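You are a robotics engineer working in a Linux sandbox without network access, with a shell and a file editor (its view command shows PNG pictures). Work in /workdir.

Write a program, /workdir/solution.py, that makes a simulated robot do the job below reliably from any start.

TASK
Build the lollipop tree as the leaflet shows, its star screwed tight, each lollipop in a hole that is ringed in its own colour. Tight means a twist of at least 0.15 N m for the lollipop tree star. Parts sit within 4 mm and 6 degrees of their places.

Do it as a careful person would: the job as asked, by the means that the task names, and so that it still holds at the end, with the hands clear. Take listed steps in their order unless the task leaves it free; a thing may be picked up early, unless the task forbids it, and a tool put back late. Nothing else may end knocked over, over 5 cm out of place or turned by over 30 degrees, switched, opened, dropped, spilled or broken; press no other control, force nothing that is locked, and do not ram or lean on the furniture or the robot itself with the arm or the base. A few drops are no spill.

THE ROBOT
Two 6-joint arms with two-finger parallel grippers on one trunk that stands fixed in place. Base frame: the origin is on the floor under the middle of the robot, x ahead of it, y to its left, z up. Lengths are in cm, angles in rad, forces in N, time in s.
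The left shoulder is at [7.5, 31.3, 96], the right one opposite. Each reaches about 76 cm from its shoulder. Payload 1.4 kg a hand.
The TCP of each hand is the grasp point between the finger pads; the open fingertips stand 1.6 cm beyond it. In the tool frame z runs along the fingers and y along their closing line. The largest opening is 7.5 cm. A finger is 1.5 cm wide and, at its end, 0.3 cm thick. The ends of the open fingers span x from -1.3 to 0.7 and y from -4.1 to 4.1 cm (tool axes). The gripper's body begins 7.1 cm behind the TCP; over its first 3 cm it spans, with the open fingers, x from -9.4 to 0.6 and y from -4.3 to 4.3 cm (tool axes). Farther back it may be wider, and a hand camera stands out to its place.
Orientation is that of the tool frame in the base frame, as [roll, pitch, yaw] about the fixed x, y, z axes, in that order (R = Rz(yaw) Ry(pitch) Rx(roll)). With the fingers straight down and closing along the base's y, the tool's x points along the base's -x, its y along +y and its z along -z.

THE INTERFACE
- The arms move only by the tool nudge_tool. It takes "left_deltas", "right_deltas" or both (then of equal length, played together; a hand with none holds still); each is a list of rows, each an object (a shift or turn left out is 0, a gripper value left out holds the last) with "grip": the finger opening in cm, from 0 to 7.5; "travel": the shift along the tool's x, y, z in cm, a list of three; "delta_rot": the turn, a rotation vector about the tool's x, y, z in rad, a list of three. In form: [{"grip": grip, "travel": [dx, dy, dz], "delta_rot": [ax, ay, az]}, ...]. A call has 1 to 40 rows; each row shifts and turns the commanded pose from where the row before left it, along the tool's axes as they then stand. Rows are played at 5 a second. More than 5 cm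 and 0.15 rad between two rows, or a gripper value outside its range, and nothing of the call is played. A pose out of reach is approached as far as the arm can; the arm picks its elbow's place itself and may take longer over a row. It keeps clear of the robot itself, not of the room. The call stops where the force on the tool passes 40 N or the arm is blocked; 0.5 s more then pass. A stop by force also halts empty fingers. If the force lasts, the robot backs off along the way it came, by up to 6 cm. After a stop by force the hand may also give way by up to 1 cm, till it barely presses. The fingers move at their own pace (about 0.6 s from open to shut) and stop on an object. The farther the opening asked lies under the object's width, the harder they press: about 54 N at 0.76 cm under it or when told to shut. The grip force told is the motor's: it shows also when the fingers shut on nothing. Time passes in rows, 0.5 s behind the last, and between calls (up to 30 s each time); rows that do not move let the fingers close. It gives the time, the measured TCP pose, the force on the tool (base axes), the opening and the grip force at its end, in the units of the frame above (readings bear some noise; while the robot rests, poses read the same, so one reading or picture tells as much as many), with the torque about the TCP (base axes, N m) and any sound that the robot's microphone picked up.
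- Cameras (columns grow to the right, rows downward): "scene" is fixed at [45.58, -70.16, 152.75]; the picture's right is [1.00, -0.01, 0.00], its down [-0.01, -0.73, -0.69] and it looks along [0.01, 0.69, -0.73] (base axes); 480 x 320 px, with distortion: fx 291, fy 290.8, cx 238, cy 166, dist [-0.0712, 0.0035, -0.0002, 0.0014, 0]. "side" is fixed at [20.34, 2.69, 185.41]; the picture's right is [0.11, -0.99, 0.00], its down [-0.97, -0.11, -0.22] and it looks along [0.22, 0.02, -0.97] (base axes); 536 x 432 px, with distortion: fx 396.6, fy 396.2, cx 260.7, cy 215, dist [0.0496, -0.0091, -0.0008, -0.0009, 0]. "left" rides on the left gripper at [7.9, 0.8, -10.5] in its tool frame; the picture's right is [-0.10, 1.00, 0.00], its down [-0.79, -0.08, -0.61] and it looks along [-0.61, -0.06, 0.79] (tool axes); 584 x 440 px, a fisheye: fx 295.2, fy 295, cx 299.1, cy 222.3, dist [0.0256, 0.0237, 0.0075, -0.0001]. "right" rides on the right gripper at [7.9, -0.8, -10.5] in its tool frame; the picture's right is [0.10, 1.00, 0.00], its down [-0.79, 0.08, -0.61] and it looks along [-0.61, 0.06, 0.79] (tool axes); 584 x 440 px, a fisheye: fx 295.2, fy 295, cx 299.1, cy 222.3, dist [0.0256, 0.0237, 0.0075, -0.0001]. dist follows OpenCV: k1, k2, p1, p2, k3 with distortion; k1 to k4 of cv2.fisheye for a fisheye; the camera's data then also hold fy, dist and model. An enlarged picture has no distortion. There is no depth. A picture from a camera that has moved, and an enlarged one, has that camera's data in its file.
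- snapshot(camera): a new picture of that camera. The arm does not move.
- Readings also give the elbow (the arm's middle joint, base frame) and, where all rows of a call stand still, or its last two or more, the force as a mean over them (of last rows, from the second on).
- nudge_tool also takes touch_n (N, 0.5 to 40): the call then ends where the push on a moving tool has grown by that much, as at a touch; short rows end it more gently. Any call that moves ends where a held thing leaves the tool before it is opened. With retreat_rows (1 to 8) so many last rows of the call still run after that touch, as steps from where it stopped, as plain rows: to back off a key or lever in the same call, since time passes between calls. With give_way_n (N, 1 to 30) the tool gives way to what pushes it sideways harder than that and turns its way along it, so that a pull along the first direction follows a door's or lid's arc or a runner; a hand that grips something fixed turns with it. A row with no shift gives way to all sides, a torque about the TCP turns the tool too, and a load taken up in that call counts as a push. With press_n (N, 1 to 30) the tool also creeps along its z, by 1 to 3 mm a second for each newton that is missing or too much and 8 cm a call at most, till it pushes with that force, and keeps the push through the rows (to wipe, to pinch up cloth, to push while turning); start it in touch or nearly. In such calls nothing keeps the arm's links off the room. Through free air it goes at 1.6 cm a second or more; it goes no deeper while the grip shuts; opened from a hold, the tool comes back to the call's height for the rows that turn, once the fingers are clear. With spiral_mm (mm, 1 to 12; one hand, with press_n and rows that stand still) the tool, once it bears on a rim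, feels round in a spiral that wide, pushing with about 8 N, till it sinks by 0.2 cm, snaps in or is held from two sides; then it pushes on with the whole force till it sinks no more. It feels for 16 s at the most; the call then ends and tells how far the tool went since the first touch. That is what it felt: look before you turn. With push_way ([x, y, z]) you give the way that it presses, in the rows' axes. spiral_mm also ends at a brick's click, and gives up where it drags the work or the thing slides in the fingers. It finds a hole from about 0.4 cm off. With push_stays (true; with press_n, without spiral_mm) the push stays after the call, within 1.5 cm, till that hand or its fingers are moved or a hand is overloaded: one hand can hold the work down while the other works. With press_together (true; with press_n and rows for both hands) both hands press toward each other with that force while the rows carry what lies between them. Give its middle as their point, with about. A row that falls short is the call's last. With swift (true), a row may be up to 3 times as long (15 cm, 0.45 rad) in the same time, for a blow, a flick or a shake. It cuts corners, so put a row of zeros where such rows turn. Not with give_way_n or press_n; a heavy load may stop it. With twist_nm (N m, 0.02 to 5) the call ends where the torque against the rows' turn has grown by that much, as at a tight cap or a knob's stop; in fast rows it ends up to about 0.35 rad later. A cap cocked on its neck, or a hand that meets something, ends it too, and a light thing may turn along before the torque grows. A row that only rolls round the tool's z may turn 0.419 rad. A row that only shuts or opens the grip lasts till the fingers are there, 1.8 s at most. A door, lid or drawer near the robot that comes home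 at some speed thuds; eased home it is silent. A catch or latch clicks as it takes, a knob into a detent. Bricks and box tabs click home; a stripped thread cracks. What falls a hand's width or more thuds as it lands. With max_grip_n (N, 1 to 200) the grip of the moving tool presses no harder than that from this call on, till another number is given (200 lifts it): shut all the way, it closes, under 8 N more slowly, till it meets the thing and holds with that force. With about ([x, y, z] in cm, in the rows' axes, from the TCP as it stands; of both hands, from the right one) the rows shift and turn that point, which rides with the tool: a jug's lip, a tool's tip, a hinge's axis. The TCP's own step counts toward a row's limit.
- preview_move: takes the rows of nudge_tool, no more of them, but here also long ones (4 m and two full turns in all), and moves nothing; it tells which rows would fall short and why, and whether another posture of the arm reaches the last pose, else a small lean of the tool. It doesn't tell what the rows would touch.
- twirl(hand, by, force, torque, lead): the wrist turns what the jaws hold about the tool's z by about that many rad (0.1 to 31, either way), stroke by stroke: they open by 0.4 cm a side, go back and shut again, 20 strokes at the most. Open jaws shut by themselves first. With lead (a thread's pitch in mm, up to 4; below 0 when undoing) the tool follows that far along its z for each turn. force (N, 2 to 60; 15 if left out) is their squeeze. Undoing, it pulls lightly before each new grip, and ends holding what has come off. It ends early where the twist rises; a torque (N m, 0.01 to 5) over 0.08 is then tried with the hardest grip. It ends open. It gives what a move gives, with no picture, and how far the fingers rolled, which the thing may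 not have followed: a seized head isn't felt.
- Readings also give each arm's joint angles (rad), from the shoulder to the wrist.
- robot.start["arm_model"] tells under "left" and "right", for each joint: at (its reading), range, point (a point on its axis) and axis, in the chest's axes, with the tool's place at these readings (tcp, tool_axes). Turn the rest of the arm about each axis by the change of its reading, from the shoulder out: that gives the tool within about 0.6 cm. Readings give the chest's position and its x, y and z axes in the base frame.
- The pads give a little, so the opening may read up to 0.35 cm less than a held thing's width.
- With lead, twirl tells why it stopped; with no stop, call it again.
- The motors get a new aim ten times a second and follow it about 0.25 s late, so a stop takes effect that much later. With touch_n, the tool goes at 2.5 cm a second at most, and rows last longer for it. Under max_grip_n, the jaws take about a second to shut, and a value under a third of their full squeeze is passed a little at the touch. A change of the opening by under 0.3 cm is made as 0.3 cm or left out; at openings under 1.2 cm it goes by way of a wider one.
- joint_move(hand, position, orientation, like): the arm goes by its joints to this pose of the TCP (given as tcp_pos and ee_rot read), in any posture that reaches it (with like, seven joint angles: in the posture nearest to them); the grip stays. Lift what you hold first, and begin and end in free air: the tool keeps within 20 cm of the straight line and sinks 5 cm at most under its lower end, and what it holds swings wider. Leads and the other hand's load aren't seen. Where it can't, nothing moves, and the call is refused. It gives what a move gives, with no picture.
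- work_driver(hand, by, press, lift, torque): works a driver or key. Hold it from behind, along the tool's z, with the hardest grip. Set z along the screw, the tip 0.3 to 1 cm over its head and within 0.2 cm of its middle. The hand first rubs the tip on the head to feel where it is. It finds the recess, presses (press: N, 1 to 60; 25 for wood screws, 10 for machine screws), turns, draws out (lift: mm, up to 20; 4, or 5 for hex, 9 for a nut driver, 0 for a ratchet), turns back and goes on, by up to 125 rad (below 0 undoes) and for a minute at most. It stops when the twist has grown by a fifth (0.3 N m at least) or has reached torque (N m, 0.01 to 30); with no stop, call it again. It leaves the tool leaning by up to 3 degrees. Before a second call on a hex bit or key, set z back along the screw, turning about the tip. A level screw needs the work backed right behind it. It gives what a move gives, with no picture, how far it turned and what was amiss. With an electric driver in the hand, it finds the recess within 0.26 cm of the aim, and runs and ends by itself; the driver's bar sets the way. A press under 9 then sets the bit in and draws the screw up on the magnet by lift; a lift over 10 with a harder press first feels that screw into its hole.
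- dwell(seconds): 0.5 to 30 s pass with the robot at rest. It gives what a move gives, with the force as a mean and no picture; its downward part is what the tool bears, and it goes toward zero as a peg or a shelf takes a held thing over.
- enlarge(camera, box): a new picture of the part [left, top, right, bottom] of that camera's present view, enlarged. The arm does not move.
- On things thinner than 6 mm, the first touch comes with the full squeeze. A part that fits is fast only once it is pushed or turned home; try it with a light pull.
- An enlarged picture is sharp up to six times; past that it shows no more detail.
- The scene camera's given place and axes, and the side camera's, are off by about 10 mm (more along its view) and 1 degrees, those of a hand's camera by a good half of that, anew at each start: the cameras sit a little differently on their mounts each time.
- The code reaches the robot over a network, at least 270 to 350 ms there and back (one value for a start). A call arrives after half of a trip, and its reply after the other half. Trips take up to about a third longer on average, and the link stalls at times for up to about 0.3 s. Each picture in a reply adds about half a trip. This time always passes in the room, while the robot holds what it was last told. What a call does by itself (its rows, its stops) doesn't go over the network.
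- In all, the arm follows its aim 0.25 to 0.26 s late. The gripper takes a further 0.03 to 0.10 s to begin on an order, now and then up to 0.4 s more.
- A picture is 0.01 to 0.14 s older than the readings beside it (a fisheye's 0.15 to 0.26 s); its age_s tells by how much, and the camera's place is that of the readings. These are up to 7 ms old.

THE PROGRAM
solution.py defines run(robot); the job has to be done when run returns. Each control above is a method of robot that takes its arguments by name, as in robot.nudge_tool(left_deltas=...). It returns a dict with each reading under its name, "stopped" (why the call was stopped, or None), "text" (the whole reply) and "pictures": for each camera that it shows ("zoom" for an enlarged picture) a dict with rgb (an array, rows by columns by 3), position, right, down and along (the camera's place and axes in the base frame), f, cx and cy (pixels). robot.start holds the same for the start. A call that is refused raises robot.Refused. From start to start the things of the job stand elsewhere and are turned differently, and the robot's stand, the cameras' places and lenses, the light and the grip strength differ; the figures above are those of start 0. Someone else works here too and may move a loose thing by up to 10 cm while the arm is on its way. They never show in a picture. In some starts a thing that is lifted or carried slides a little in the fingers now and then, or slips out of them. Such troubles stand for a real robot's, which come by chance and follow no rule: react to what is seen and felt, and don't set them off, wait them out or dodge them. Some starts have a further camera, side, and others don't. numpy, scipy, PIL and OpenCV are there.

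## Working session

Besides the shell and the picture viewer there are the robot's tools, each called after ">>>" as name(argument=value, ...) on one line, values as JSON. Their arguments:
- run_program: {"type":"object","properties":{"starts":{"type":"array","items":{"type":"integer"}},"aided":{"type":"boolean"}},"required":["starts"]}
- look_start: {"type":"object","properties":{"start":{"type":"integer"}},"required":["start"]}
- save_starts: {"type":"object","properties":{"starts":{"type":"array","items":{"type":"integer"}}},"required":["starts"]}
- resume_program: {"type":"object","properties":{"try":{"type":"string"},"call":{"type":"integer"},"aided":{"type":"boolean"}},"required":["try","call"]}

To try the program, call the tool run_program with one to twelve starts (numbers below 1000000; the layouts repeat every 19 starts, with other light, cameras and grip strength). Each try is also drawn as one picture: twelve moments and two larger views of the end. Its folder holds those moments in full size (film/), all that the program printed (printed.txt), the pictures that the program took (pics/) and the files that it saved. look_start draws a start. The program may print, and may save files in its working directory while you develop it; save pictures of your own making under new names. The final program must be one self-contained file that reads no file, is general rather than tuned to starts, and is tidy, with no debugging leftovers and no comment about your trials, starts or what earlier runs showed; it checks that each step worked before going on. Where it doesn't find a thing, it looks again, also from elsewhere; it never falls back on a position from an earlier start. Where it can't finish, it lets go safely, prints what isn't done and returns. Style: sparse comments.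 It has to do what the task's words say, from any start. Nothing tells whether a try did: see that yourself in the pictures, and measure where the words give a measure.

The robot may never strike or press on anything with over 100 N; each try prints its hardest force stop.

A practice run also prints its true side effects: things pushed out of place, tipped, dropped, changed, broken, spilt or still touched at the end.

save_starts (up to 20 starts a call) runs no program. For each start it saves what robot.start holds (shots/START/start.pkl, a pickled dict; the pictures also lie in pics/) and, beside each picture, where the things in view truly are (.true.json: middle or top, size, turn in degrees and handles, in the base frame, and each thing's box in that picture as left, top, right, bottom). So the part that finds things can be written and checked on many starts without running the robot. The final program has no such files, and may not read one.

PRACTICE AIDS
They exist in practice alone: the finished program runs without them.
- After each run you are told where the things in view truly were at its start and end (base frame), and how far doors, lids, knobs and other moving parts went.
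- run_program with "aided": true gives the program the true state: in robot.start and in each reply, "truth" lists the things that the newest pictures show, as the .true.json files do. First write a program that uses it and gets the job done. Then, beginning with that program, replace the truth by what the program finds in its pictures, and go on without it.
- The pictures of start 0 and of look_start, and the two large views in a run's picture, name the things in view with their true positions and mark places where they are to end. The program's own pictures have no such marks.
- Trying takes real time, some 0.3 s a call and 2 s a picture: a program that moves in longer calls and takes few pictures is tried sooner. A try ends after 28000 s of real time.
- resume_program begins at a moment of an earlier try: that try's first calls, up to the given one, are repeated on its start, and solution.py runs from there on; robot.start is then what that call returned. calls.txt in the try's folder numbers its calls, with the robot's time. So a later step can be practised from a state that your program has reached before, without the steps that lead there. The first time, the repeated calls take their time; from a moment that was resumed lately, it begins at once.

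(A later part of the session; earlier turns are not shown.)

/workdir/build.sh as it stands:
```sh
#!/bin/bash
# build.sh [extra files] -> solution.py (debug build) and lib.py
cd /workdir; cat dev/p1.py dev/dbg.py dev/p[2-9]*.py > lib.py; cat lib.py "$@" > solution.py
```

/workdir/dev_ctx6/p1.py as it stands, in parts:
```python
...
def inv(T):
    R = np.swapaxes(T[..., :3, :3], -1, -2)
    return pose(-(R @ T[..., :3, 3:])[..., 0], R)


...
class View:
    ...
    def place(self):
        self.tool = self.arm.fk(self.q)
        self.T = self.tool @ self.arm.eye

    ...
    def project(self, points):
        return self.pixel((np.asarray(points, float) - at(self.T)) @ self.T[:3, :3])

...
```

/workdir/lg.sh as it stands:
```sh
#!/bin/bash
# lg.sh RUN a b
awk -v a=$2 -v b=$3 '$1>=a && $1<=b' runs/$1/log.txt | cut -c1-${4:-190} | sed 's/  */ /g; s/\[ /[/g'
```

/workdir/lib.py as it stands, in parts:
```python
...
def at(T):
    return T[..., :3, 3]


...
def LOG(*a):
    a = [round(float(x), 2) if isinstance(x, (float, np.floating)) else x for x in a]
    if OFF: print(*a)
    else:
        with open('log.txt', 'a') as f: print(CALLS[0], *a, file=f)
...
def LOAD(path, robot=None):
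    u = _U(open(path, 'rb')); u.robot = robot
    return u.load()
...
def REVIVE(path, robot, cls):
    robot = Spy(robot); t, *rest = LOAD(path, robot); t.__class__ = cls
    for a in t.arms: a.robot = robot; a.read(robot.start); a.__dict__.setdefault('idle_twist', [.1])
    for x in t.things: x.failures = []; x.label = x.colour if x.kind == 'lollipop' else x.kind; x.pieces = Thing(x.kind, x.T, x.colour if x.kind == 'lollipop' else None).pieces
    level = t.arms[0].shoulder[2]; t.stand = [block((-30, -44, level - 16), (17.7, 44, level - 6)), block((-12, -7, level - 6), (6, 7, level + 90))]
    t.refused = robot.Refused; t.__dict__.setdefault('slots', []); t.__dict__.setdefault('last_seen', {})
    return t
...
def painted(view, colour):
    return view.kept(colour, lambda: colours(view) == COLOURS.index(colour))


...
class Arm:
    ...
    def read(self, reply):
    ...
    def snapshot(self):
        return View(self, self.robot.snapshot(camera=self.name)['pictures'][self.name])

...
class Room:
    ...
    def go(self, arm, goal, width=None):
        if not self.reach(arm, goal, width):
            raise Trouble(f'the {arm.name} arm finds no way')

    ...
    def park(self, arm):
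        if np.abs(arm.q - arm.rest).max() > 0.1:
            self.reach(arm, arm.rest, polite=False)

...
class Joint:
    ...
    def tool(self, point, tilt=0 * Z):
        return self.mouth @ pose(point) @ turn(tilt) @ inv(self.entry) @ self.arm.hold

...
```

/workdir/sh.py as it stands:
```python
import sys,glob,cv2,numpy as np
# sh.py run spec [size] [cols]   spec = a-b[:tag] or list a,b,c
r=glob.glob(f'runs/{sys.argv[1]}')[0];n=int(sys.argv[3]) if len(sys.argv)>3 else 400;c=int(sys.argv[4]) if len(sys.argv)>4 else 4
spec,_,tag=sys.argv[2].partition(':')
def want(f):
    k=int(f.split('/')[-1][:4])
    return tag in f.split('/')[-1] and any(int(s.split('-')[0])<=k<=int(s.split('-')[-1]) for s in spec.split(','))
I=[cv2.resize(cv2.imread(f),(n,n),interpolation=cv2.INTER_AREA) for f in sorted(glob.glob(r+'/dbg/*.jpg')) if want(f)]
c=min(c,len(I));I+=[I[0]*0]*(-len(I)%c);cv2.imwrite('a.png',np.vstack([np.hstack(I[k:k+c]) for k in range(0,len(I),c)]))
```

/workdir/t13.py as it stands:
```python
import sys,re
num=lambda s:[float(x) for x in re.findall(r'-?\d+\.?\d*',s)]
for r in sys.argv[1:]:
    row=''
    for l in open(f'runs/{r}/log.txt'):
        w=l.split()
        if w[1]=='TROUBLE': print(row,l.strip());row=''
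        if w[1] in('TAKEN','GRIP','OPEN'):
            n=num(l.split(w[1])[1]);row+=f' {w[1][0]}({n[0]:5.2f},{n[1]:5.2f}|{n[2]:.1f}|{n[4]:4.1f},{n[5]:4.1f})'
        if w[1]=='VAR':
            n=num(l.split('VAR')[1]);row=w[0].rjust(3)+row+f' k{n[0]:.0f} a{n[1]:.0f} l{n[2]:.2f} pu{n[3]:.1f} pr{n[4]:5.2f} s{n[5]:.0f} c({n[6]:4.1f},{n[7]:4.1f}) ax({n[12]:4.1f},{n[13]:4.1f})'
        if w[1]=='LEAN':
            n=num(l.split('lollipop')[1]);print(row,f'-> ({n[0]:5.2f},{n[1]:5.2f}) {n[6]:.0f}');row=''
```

```bash
cd /workdir; python t13.py 046_start5 | cut -c1-170; grep CREEP runs/046_start5/log.txt
```

```text
 -> ( 0.02, 0.52) 5
 44 T( 0.09, 0.54|0.6|-0.0, 0.1) k0 a0 l0.07 pu0.2 pr 0.15 s0 c(-0.1, 0.8) ax( 3.7, 0.0) G( 0.41,-0.05|0.7|-0.0, 0.1) -> ( 0.42,-0.12) 3
 61 T( 0.41,-0.21|0.6|-0.0, 0.2) k1 a1 l0.07 pu0.2 pr 0.15 s0 c( 0.1, 0.7) ax(-0.3, 4.0) G(-0.02, 0.46|0.6|-0.0, 0.2) -> (-0.07, 0.47) 5
 80 T(-0.11, 0.52|0.6|-0.0, 0.2) k2 a0 l0.10 pu0.2 pr 0.15 s0 c( 0.2, 0.8) ax(-5.4, 0.6) G( 0.50, 1.25|0.3|-0.0, 0.1) -> (-0.58, 0.55) 7
 99 T(-0.37, 0.40|0.5|-0.1, 0.2) k1 a1 l0.10 pu0.2 pr 0.15 s0 c( 0.2, 0.8) ax(-0.4, 5.4) G(-0.20, 0.42|0.6|-0.1, 0.2) -> (-0.17, 0.37) 6
 120 TROUBLE the red lollipop got lost
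133 T(-0.23, 0.47|0.5|-0.1, 0.2) k1 a1 l0.07 pu0.1 pr 0.15 s0 c( 0.2, 0.7) ax(-0.4, 4.0) G(-0.07, 0.46|0.6|-0.1, 0.2) -> (-0.12, 0.49) 5
151 T(-0.11, 0.47|0.6|-0.1, 0.2) k2 a0 l0.10 pu0.1 pr 0.15 s0 c( 0.2, 0.7) ax(-5.3, 1.0) G(-0.36,-0.00|0.2|-0.1, 0.2) -> (-0.54, 0.55) 7
 T(-0.49, 0.50|0.5|-0.1, 0.2) 168 TROUBLE the left arm cannot go straight on
 171 TROUBLE the red lollipop got lost
187 T(-0.32, 0.60|0.4|-0.1, 0.2) k1 a1 l0.07 pu0.2 pr-0.05 s0 c( 0.2, 0.7) ax(-0.6, 3.8) G(-0.19, 0.18|0.6|-0.1, 0.2) -> (-0.53, 0.52) 7
 T(-0.46, 0.47|0.6|-0.1, 0.2) 204 TROUBLE the left arm cannot go straight on
 207 TROUBLE the red lollipop got lost
 210 TROUBLE the red lollipop got lost
 213 TROUBLE the red lollipop got lost
 216 TROUBLE the red lollipop got lost
 219 TROUBLE the red lollipop got lost
 -> (-0.35,-0.46) 4
257 T( 0.07,-0.32|0.8| 0.0, 0.1) k0 a0 l0.07 pu0.2 pr 0.15 s0 c( 0.4, 0.8) ax( 3.5, 0.3) G( 0.46,-0.04|0.7| 0.0, 0.1) -> ( 0.57,-0.01) 5
275 T( 0.53, 0.19|0.7| 0.4, 0.2) k3 a1 l0.07 pu0.2 pr 0.15 s0 c( 0.1,-1.0) ax( 0.4,-3.9) G( 0.06,-0.49|0.7| 0.4, 0.1) -> ( 0.03,-0.55) 5
294 T(-0.13,-0.37|0.7| 0.4, 0.0) k0 a0 l0.10 pu0.2 pr 0.15 s0 c( 0.1,-1.0) ax( 4.5, 0.3) G( 0.19,-0.01|0.7| 0.9, 0.2) -> (-0.62,-0.58) 7
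312 T(-0.53,-0.56|0.8| 0.0, 0.1) k1 a1 l0.10 pu0.2 pr 0.15 s0 c( 0.4, 0.7) ax(-0.3, 5.9) G(-0.10, 0.63|0.8| 0.0, 0.1) -> (-0.09, 0.59) 5
329 T(-0.13, 0.59|0.6| 0.3, 0.2) k2 a0 l0.07 pu0.1 pr 0.15 s0 c( 0.0,-1.0) ax(-3.6, 0.6) G(-0.44, 0.09|0.6| 0.4, 0.2) -> (-0.48, 0.08) 3
347 T(-0.47, 0.18|0.6| 0.4, 0.3) k3 a1 l0.07 pu0.1 pr 0.15 s0 c( 0.1,-1.0) ax( 0.1,-3.8) G(-0.05,-0.47|0.6| 0.4, 0.1) -> (-0.09,-0.44) 4
365 T( 0.04,-0.14|0.6| 0.4, 0.1) k2 a0 l0.10 pu0.1 pr 0.15 s0 c( 0.1,-1.0) ax(-5.2, 0.4) G(-0.35,-0.01|0.6| 0.4, 0.2) -> (-0.64,-0.18) 5
396 T(-0.71,-0.09|0.7| 0.4, 0.1) k1 a1 l0.10 pu0.1 pr 0.15 s0 c( 0.1,-1.0) ax(-0.3, 5.5) G(-0.34, 0.53|0.6| 0.3, 0.5) -> ( 0.45, 0.58) 7
414 T( 0.50, 0.54|0.5| 0.4, 0.2) k2 a0 l0.07 pu0.2 pr-0.05 s0 c( 0.0,-1.0) ax(-3.6, 0.3) G(-0.44, 0.14|0.7| 0.4, 0.2) -> (-0.61, 0.18) 5
432 T(-0.59, 0.29|0.6| 0.3, 0.2) k3 a1 l0.07 pu0.2 pr-0.05 s0 c( 0.1,-1.0) ax(-0.0,-4.0) G(-0.11,-0.52|0.6| 0.4, 0.1) -> (-0.17,-0.55) 5
450 T(-0.11,-0.51|0.6| 0.4, 0.1) k2 a0 l0.10 pu0.2 pr-0.05 s0 c( 0.1,-1.0) ax(-5.2, 0.3) G(-0.56, 0.09|0.5| 0.4, 0.2) -> (-0.55, 0.09) 4
469 T(-0.56, 0.15|0.6| 0.3, 0.2) k1 a1 l0.10 pu0.2 pr-0.05 s0 c( 0.1,-1.0) ax(-0.3, 5.9) G(-0.11, 0.62|0.6| 0.2, 0.8) -> ( 0.49, 0.57) 7
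487 T( 0.55, 0.58|0.6| 0.3, 0.2) k2 a0 l0.07 pu0.1 pr-0.05 s0 c( 0.0,-1.0) ax(-2.9, 0.2) G(-0.40, 0.06|0.7| 0.2, 0.2) -> (-0.60, 0.19) 5
504 T(-0.59, 0.34|0.6| 0.4, 0.2) k3 a1 l0.07 pu0.1 pr-0.05 s0 c( 0.0,-1.0) ax(-0.2,-3.8) G(-0.16,-0.46|0.6| 0.4, 0.0) -> (-0.22,-0.56) 5
522 T(-0.16,-0.50|0.6| 0.4, 0.0) k0 a0 l0.10 pu0.1 pr-0.05 s0 c( 0.1,-1.0) ax( 4.3, 0.3) G( 0.41, 0.03|0.7| 0.5, 0.2) -> ( 0.49, 0.02) 5
539 T( 0.50, 0.17|0.7| 0.4, 0.2) k1 a1 l0.10 pu0.1 pr-0.05 s0 c( 0.1,-1.0) ax( 0.1, 5.5) G(-0.01, 0.58|0.6| 0.4, 0.2) -> ( 0.03, 0.58) 5
105 CREEP [-0.22  0.43] q 0.91 0.72 tilt [-0.09  0.32]
108 CREEP [-0.22  0.43] q 0.91 0.72 tilt [-0.1   0.35]
112 CREEP [-0.22  0.43] q 0.91 0.72 tilt [-0.1   0.37]
117 CREEP [-0.2   0.41] q 0.91 0.72 tilt [-0.12  0.34]
371 CREEP [-0.64 -0.17] q 0.89 0.96 tilt [0.41 0.17]
374 CREEP [-0.63 -0.17] q 0.89 0.96 tilt [0.41 0.17]
378 CREEP [-0.61 -0.17] q 0.87 0.96 tilt [0.4  0.17]
383 CREEP [-0.61 -0.17] q 0.87 0.95 tilt [0.4  0.15]
```

```bash
cd /workdir
./lg.sh 046_start5 96 122 150; ./lg.sh 046_start5 152 172 150; python sh.py 046_start5 92-101,118-125,166-171 300 5
```

```text
96 width 2.62 2.62 49.9
97 tree [0.45 0.07 0.14] [-0.17 -0.06 0.17] q 0.69
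97 TAKEN [-0.37 0.4 ] q 0.49 0.69 tilt [-0.05 0.17]
98 trace [-0. -0. -1.48] tip [0.18 -0.16 -1.52] tilt [-0.95 -0.33 0.14] F [-11. 2. -1.6]
99 trace [-0. 0.17 -1.73] tip [0.07 -0.18 -1.66] tilt [-5.34 0.97 -0.37] F [6. -2.5 0.1]
99 VAR 1 1 0.1 0.2 0.15 0 closing [0.21 0.78 -0.59] ball [0.06 0.55 5.71] axis [-0.44 5.4 ]
100 tree [0.63 0.2 0.18] [-0.21 -0.09 0.54] q 0.7
100 GRIP [-0.2 0.42] q 0.58 0.7 tilt [-0.08 0.22]
103 tree [1.14 -0.01 0.09] [0.04 -0. 0.01] q 0.48
103 ball [-0.17 0.37 5.8 ] q 0.88
103 LEAN red lollipop [-0.17 0.37 5.8 ] truth ([52.2, 7.5, 80.0], 6, -177.0) 462.0
105 tree [0.97 0.07 0.18] [-0.31 -0.1 0.51] q 0.72
105 CREEP [-0.22 0.43] q 0.91 0.72 tilt [-0.09 0.32]
108 tree [0.99 0.01 0.2 ] [-0.34 -0.11 0.5 ] q 0.72
108 CREEP [-0.22 0.43] q 0.91 0.72 tilt [-0.1 0.35]
112 tree [0.98 -0. 0.21] [-0.36 -0.12 0.51] q 0.72
112 CREEP [-0.22 0.43] q 0.91 0.72 tilt [-0.1 0.37]
117 tree [0.92 -0.01 0.23] [-0.34 -0.14 0.36] q 0.72
117 CREEP [-0.2 0.41] q 0.91 0.72 tilt [-0.12 0.34]
117 pick red lollipop 2.78 left ball [51.36 9.76 83.85] axis in tool [-0.13 -0.64 -0.75] 4.22 728.8
120 spot red lollipop [0.63 0.32 0.14] [-0. -0. -0.] q 0.07
120 TROUBLE the red lollipop got lost
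120 pick red lollipop 2.78 left ball [51.36 9.76 83.85] axis in tool [-0.13 -0.64 -0.75] 4.22 732.7
152 tree [0.32 0.18 0.07] [-0.19 -0.06 0.46] q 0.7
152 GRIP [-0.36 -0. ] q 0.25 0.7 tilt [-0.05 0.2 ]
155 tree [0.34 0.27 0.1 ] [-0.25 -0.11 0.58] q 0.68
155 ball [-0.54 0.55 5.8 ] q 0.67
155 LEAN red lollipop [-0.54 0.55 5.8 ] truth ([52.0, 7.4, 80.0], 7, -176.0) 775.5
155 pick red lollipop 3.28 left ball [50.98 9.92 83.85] axis in tool [-0. -0.5 -0.87] 4.22 775.5
158 spot red lollipop [0.35 0.12 0.13] [-0. 0. 0.] q 0.71
160 spot red lollipop [0.05 0.01 0.04] [0. -0. 0.] q 0.71
163 take left ball off [-0.05 -0.06 -0.02] [0.12 -0.38 0.39]
164 width 2.58 2.62 51.8
165 tree [0.46 0.17 0.14] [-0.21 -0.08 0.58] q 0.69
165 TAKEN [-0.49 0.5 ] q 0.5 0.69 tilt [-0.07 0.22]
165 cut 4 6
166 trace [-0. -0. -1.46] tip [0.48 -0.31 -1.19] tilt [-2.38 -1.78 0.21] F [-16.5 2.4 0.2]
166 cut 1 7
168 TROUBLE the left arm cannot go straight on
168 pick red lollipop 2.44 left ball [52.24 9.67 84.39] axis in tool [-0.15 -0.5 -0.85] 4.22 792.0
171 spot red lollipop [0.06 -0.06 0.11] [0. -0. -0.] q 0.18
171 TROUBLE the red lollipop got lost
171 pick red lollipop 2.44 left ball [52.24 9.67 84.39] axis in tool [-0.15 -0.5 -0.85] 4.22 794.3
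```

View /workdir/a.png

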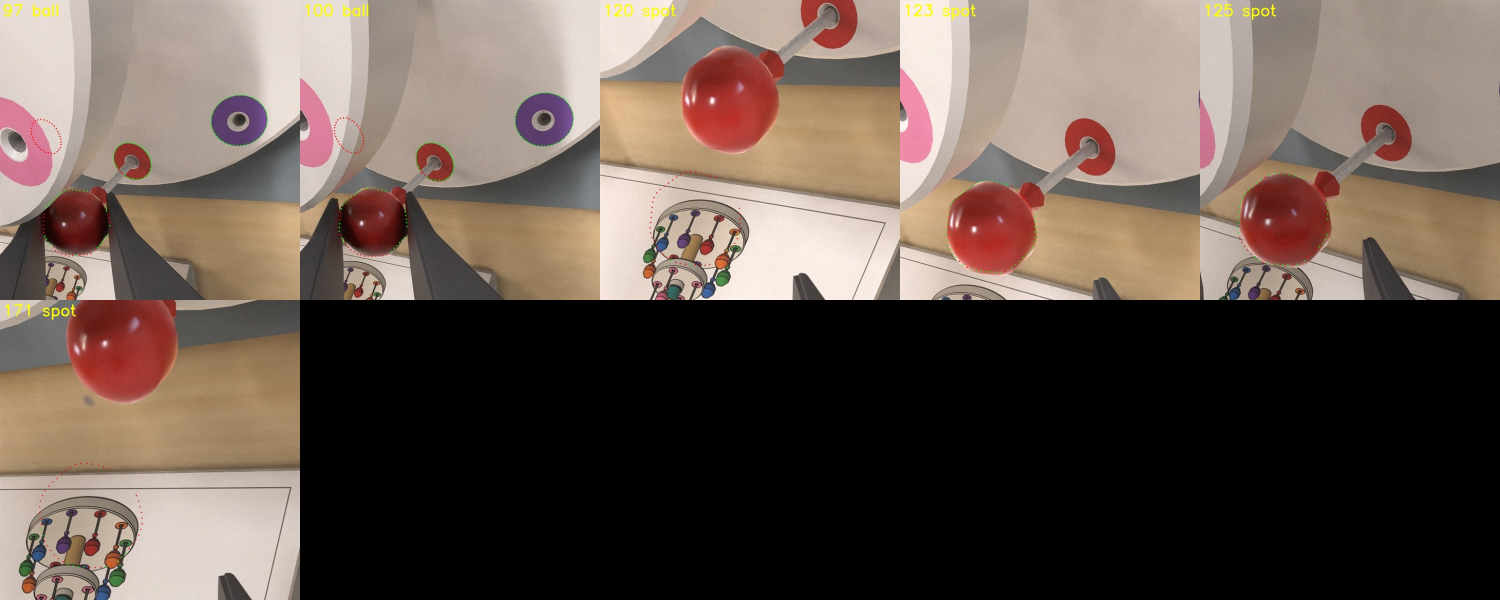

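```bash
cd /workdir && cat tl.py | head -20; cat > /tmp/v.py <<'EOF'
import os,glob,json
os.environ['OFF']='1'
import sys;sys.path.insert(0,'/workdir')
from lib import *
np.set_printoptions(precision=3)
for f in sorted(glob.glob('runs/046_start5/dbg/*.pkl')):
    n=int(f.split('/')[-1][:4])
    if 90<=n<=126 or 155<=n<=175:
        v,sh=LOAD(f);a=v.arm
        print(n,f[-8:-4],'q',v.q,'aim',a.aim,'mot',a.motors-a.aim,'F',a.force,'tcp',at(v.tool))
EOF
python /tmp/v.py; sed -n '303,309p' runs/046_start5/calls.txt
```

```text
import os,glob,sys;os.environ['OFF']='1';exec(open('lib.py').read())
from PIL import Image
BX={0:48,1:43,2:53,3:48,4:48,5:43,6:38,7:48,8:38,9:43,10:38,11:43,13:48,14:48,15:48,16:43,17:43,18:43}
def nominal(s): s%=19;return np.array([BX[s],{2:-3}.get(s,7 if s in(1,3,5,6,7,14,17,18) else 2),77.2])
def tdir(x):
    t,y=np.radians([x['tilt'],x['yaw']]);return np.array([np.sin(t)*np.cos(y),np.sin(t)*np.sin(y),np.cos(t)])
SETS=[0,1,2,5,9,10,11,14,17]
def ortho(vs,z,xs,ys,img=lambda v:v.smooth):
    P=np.stack([*np.meshgrid(xs,ys,indexing='ij'),np.full((len(xs),len(ys)),z)],-1)
    L=[]
    for a in {v.arm for v in vs}:
        own=[v for v in vs if v.arm is a]
        free=ndimage.binary_erosion(np.max([v.rgb.mean(-1) for v in own],0)>.5*a.white.mean(),iterations=3).astype(np.float32)
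        for v in own:
            px=v.project(P);o=v.sample(img(v),px);o[(v.sample(free,px)<.99)|(v.ray(px)[...,2]>-.5)]=np.nan;L.append(o)
    return np.array(L)
def draw(v,pieces,T,im=None,reach=.1,s=1):
    if im is None: im=cv2.resize(v.rgb,None,fx=s,fy=s)
    p,n,px,w=edges(v,pieces,T,reach)
    for a,b in zip(v.project(carry(T,p)),w):
97 ball q [-0.264  1.025  0.934  0.966 -0.613  0.007] aim [-0.264  1.03   0.936  0.959 -0.61   0.006] mot [-0.001 -0.002 -0.006  0.009 -0.003  0.001] F [-1.8  0.4 -0.4] tcp [50.933 10.509 84.819]
100 ball q [-0.246  1.124  0.768  1.086 -0.663  0.033] aim [-0.239  1.123  0.786  1.077 -0.664  0.034] mot [-0.006  0.001 -0.017  0.007  0.002 -0.001] F [ 6.  -2.5  0.1] tcp [51.407 10.693 84.76 ]
103 ball q [-0.188  1.126  0.599  1.3   -0.664  0.106] aim [-0.181  1.134  0.604  1.29  -0.667  0.106] mot [-0.006 -0.006 -0.002  0.008  0.004 -0.001] F [-7.6  0.  -1.5] tcp [51.461 13.768 88.872]
105 ball q [-0.187  1.129  0.592  1.3   -0.664  0.107] aim [-0.181  1.134  0.604  1.29  -0.667  0.106] mot [-0.006 -0.006 -0.002  0.008  0.004 -0.001] F [-7.6  0.  -1.5] tcp [51.587 13.8   88.914]
108 ball q [-0.186  1.133  0.585  1.301 -0.664  0.107] aim [-0.181  1.134  0.604  1.29  -0.667  0.106] mot [-0.006 -0.006 -0.002  0.008  0.004 -0.001] F [-7.6  0.  -1.5] tcp [51.675 13.812 88.864]
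112 ball q [-0.185  1.135  0.586  1.3   -0.664  0.108] aim [-0.181  1.134  0.604  1.29  -0.667  0.106] mot [-0.006 -0.006 -0.002  0.008  0.004 -0.001] F [-7.6  0.  -1.5] tcp [51.661 13.852 88.74 ]
117 ball q [-0.185  1.134  0.604  1.295 -0.664  0.109] aim [-0.181  1.134  0.604  1.29  -0.667  0.106] mot [-0.006 -0.006 -0.002  0.008  0.004 -0.001] F [-7.6  0.  -1.5] tcp [51.461 13.891 88.406]
120 spot q [-0.141  0.818  1.208  0.809 -0.768  0.006] aim [-0.136  0.82   1.218  0.812 -0.775  0.004] mot [-0.004 -0.001 -0.002  0.004  0.007 -0.001] F [10.5  0.2 -0.3] tcp [50.753 14.343 89.007]
123 spot q [-0.141  0.818  1.224  0.804 -0.772  0.004] aim [-0.136  0.82   1.219  0.809 -0.775  0.004] mot [-0.004 -0.002  0.002 -0.008  0.007 -0.003] F [7.4 0.6 0.5] tcp [50.449 14.329 88.68 ]
125 spot q [-0.172  0.855  1.247  0.702 -0.771 -0.045] aim [-0.176  0.87   1.234  0.71  -0.768 -0.05 ] mot [ 0.002 -0.014  0.011 -0.009 -0.004  0.003] F [-2.1  0.9  1.2] tcp [51.043 12.664 86.679]
155 ball q [-0.178  0.744  1.392  0.628 -0.709 -0.028] aim [-0.176  0.742  1.385  0.633 -0.71  -0.025] mot [ 0.     0.005  0.003 -0.004 -0.002 -0.001] F [-3.4 -0.5 -1.2] tcp [49.751 13.374 87.259]
158 spot q [-0.196  0.965  0.847  1.145 -0.624  0.078] aim [-0.199  0.984  0.821  1.164 -0.619  0.081] mot [ 0.003 -0.015  0.026 -0.016 -0.005 -0.003] F [-12.7   0.7  -2.5] tcp [50.836 13.912 89.862]
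160 spot q [-0.236  1.018  0.851  1.069 -0.614  0.043] aim [-0.238  1.027  0.857  1.063 -0.614  0.037] mot [ 0.002 -0.005 -0.009  0.008 -0.001  0.007] F [-7.7  2.2  0. ] tcp [51.302 11.922 87.191]
165 ball q [-0.263  1.033  0.924  0.965 -0.614  0.006] aim [-0.266  1.043  0.918  0.968 -0.611  0.004] mot [ 0.001 -0.008  0.003 -0.003 -0.002  0.001] F [2.9 0.  0.7] tcp [51.145 10.514 84.708]
171 spot q [-0.218  0.866  1.018  0.964 -0.578  0.018] aim [-0.213  0.849  1.037  0.953 -0.578  0.018] mot [-0.002  0.02  -0.023  0.021 -0.001  0.002] F [10.9 -1.4  1.1] tcp [51.301 13.221 89.715]
174 spot q [-0.215  0.849  1.04   0.952 -0.576  0.02 ] aim [-0.214  0.845  1.042  0.948 -0.577  0.018] mot [-0.003  0.004 -0.003  0.002  0.002  0.001] F [10.8 -2.   1.7] tcp [51.225 13.388 89.947]
303 728.8 s dwell
304 729.1 s enlarge
305 731.1 s preview_move
306 732.7 s nudge_tool
307 733.0 s enlarge
308 734.1 s preview_move
309 735.3 s nudge_tool
```

```bash
cd /workdir && ls runs/046_start5/pics | wc -l; ls runs/046_start5/pics | sed -n 1,6p; grep -l . runs/046_start5/pics/*.json | head -0; cat > /tmp/v.py <<'EOF'
exec(open('/workdir/tl.py').read())
import json
np.set_printoptions(precision=3)
ages=[json.load(open(f)).get('age_s') for f in sorted(glob.glob('runs/046_start5/pics/*zoom*.json'))];print(sorted(set(ages),key=str))
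a,_=LOAD('runs/046_start5/dbg/0117_ball.pkl');v,sh=LOAD('runs/046_start5/dbg/0120_spot.pkl');w,sh2=LOAD('runs/046_start5/dbg/0123_spot.pkl')
T=sh2[0][1];q1=v.q.copy()
m=painted(v,'red')>0;lab,n=ndimage.label(ndimage.binary_opening(m,iterations=6));k=np.argmax(np.bincount(lab.ravel())[1:])+1;c=np.array(ndimage.center_of_mass(lab==k))[::-1];print('ball px',c,v.rgb.shape)
c0=v.T.copy();d=inv(v.tool@v.arm.eye)
for s in np.linspace(0,1,6):
    v.q=a.q+(q1-a.q)*s;v.place();print(s,v.project(at(T)))
EOF
python /tmp/v.py; grep -n "class View" -A12 dev/p1.py | head -0; python - <<'EOF'
import json,glob
fs=sorted(glob.glob('/workdir/runs/046_start5/pics/*.json'));print(fs[30]);print(open(fs[30]).read()[:700])
EOF
```

```text
300
221_zoom.json
221_zoom.png
224_zoom.json
224_zoom.png
226_zoom.json
226_zoom.png
[0.22, 0.221, 0.222, 0.223, 0.224, 0.225, 0.226, 0.227, 0.228, 0.229, 0.23, 0.231, 0.232, 0.233, 0.234, 0.235, 0.236, 0.237, 0.238, 0.239, 0.24, 0.241, 0.242, 0.243, 0.244, 0.245, 0.246, 0.247, 0.248, 0.249, 0.25, 0.251, 0.252, 0.253]
ball px [258.52  190.674] (584, 584, 3)
0.0 [130.895 456.544]
0.2 [137.991 422.53 ]
0.4 [146.594 400.132]
0.6000000000000001 [156.59  389.334]
0.8 [167.87  389.685]
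1.0 [180.334 400.278]
/workdir/runs/046_start5/pics/344_zoom.json
{"position": [45.54, 20.53, 94.46], "right": [0.4105, 0.7078, -0.5749], "down": [0.7333, 0.1184, 0.6694], "along": [0.5419, -0.6964, -0.4704], "f": 909.6, "cx": 133.9, "cy": 631.4, "age_s": 0.24}
```

```bash
cd /workdir && cp dev/e1.py dev/e2.py && cat > dev/e1.py <<'EOF'
def run(robot):
    t=REVIVE('/workdir/runs/033_start5/at187.pkl',robot,Job)
    arm=t.arms[0];t.park(t.arms[1]);np.set_printoptions(precision=3)
    for j3,sag in (.6,0),(.58,0),(.7,0),(.6,1),(.85,0):
        a=np.array([.25,1.134-(j3-.6)*.5-.1,j3,1.29-(j3-.6)*.7+.1,-.667,.106]);b=np.array([.295,.72,1.218,.912,-.775,.004])
        t.go(arm,a)
        if sag: arm.robot.dwell(seconds=30)
        LOG('at',arm.q,arm.aim,at(arm.T))
        c=arm.robot.clock;t.go(arm,b);LOG(' took',arm.robot.clock-c,arm.motors-arm.aim,arm.robot.last['text'][:150].replace('\n',' '))
        vs=[arm.snapshot() for _ in range(3)]
        g=[cv2.cvtColor(v.rgb,cv2.COLOR_RGB2GRAY)[20:280,100:480].astype(np.float32) for v in vs]
        LOG(' flow',[np.round(cv2.phaseCorrelate(g[2],x)[0],1) for x in g[:2]],[v.q-vs[2].q for v in vs[:2]])
EOF
./build.sh dev/e1.py
```

```text
(no output)
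```

>>> resume_program(try="033_start5", call=187)

```text
start 5: the program ran to its end; ended at 380 s after 36 calls; force stops 0; side effects: none; picture: runs/047_start5/film.png
truly, at the start (base frame, cm): lollipop tree trunk middle [65.4, 37.8, 75.5], turned -87.0 degrees; lollipop tree upper tier middle [32.7, 43.0, 76.4], turned 37.0 degrees; lollipop tree bead middle [33.0, -11.0, 76.2], turned -90.0 degrees; red ball lollipop middle [51.4, 43.4, 79.3], turned -90.0 degrees; orange ball lollipop middle [47.0, -32.6, 76.2], turned -90.0 degrees; green ball lollipop middle [31.0, -31.3, 76.2], turned -1.0 degrees; blue ball lollipop middle [37.1, 30.9, 76.2], turned 76.0 degrees; purple ball lollipop middle [52.2, -31.6, 76.2], turned 85.0 degrees; red ball lollipop middle [63.8, 26.7, 75.3], turned 144.0 degrees; orange ball lollipop middle [44.4, 31.4, 79.3], turned -90.0 degrees; green ball lollipop middle [39.6, -31.6, 76.2], turned 136.0 degrees; blue ball lollipop middle [45.8, 43.5, 76.2], turned -140.0 degrees; purple ball lollipop middle [57.5, 25.7, 75.3], turned 98.0 degrees; pink ball lollipop middle [44.6, -11.5, 79.3], turned -90.0 degrees; pink ball lollipop middle [47.8, 48.9, 75.3], turned 169.0 degrees; pink ball lollipop middle [51.4, -11.4, 79.3], turned -90.0 degrees
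truly, at the end (base frame, cm): lollipop tree trunk middle [43.5, 7.0, 83.6], turned -90.0 degrees; lollipop tree upper tier middle [43.5, 7.0, 86.5], turned 0.0 degrees; lollipop tree bead middle [33.0, -11.0, 76.2], turned -90.0 degrees; red ball lollipop middle [51.4, 43.4, 79.3], turned -90.0 degrees; orange ball lollipop middle [47.0, -32.6, 76.2], turned -90.0 degrees; green ball lollipop middle [31.0, -31.3, 76.2], turned -1.0 degrees; blue ball lollipop middle [37.1, 30.9, 76.2], turned 76.0 degrees; purple ball lollipop middle [52.2, -31.6, 76.2], turned 85.0 degrees; red ball lollipop middle [63.8, 26.7, 75.3], turned 145.0 degrees; orange ball lollipop middle [44.4, 31.4, 79.3], turned -90.0 degrees; green ball lollipop middle [39.6, -31.6, 76.2], turned 136.0 degrees; blue ball lollipop middle [45.8, 43.5, 76.2], turned -140.0 degrees; purple ball lollipop middle [57.5, 25.7, 75.3], turned 98.0 degrees; pink ball lollipop middle [44.6, -11.5, 79.3], turned -90.0 degrees; pink ball lollipop middle [47.8, 48.9, 75.3], turned 169.0 degrees; pink ball lollipop middle [51.4, -11.4, 79.3], turned -90.0 degrees
```

```bash
cd /workdir; cut -c1-260 runs/047_start5/log.txt
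```

```text
2    go left 2 [53.886 34.178 93.031] off 1.24
2 at [ 0.244  1.053  0.568  1.353 -0.665  0.111] [ 0.246  1.053  0.568  1.353 -0.665  0.11 ] [53.886 34.178 93.031]
4    go left 1 [50.698 33.544 93.621] off 1.06
4  took 2.2 [-0.002  0.001 -0.018  0.055  0.     0.001] clock: 324.0 left_tcp_pos: [52.34, 31.86, 93.38] left_ee_rot: [-2.368, 0.248, -2.852] left_ft_force: [4.9, 1.3, 2.7] left_torque: [0.05, 0.12, 0.0] le
7  flow [array([-0. , -0.4]), array([0.2, 0.3])] [array([ 0.   , -0.   , -0.008, -0.   ,  0.   ,  0.   ]), array([ 0.   , -0.   , -0.007, -0.   ,  0.   ,  0.   ])]
9    go left 1 [52.999 34.347 94.078] off 0.85
9 at [ 0.258  1.01   0.616  1.365 -0.679  0.098] [ 0.251  1.037  0.587  1.396 -0.669  0.104] [52.999 34.347 94.078]
11    go left 1 [50.599 33.693 93.085] off 0.94
11  took 2.0 [-0.     0.011 -0.021  0.06   0.007  0.002] clock: 329.6 left_tcp_pos: [52.25, 32.02, 92.82] left_ee_rot: [-2.377, 0.234, -2.852] left_ft_force: [7.7, 3.1, 1.3] left_torque: [0.06, 0.07, -0.03] 
14  flow [array([-0.2, -0. ]), array([ 0.8, -1.8])] [array([ 0.   ,  0.004, -0.018,  0.005,  0.   , -0.   ]), array([ 0.001,  0.004, -0.01 ,  0.006,  0.   , -0.   ])]
16    go left 1 [51.669 33.887 92.934] off 0.96
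16 at [ 0.256  0.97   0.743  1.333 -0.673  0.095] [ 0.251  0.981  0.709  1.323 -0.668  0.104] [51.669 33.887 92.934]
18  took 2.2 [-0.001  0.004 -0.015  0.031  0.002  0.002] clock: 335.6 left_tcp_pos: [52.81, 32.07, 93.11] left_ee_rot: [-2.37, 0.271, -2.852] left_ft_force: [5.2, 2.7, 1.3] left_torque: [0.05, 0.0, -0.02] le
21  flow [array([ 0.7, -1.4]), array([ 0., -0.])] [array([-0.   ,  0.   , -0.001,  0.   , -0.   , -0.   ]), array([-0., -0.,  0., -0., -0.,  0.])]
24 at [ 0.256  1.01   0.64   1.379 -0.678  0.098] [ 0.251  1.029  0.608  1.388 -0.669  0.104] [52.351 34.058 93.59 ]
26  took 2.2 [-0.001  0.009 -0.021  0.039  0.004  0.007] clock: 372.5 left_tcp_pos: [52.77, 32.12, 92.95] left_ee_rot: [-2.374, 0.267, -2.857] left_ft_force: [7.2, 3.0, 2.1] left_torque: [0.01, 0.06, -0.06] 
29  flow [array([ 0.2, -0.1]), array([ 1.3, -2.8])] [array([-0.   , -0.   , -0.006, -0.   ,  0.   , -0.   ]), array([-0., -0., -0.,  0.,  0., -0.])]
31 at [ 0.255  0.909  0.86   1.227 -0.673  0.101] [ 0.251  0.909  0.852  1.217 -0.668  0.105] [51.868 33.936 92.614]
33  took 1.8 [-0.002  0.     0.008  0.007  0.005  0.003] clock: 377.9 left_tcp_pos: [52.76, 32.02, 92.53] left_ee_rot: [-2.374, 0.278, -2.855] left_ft_force: [7.6, 3.9, -0.3] left_torque: [0.04, 0.05, 0.02] 
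36  flow [array([0., 0.]), array([0., 0.])] [array([-0.,  0., -0.,  0.,  0.,  0.]), array([-0.,  0., -0.,  0.,  0.,  0.])]
```

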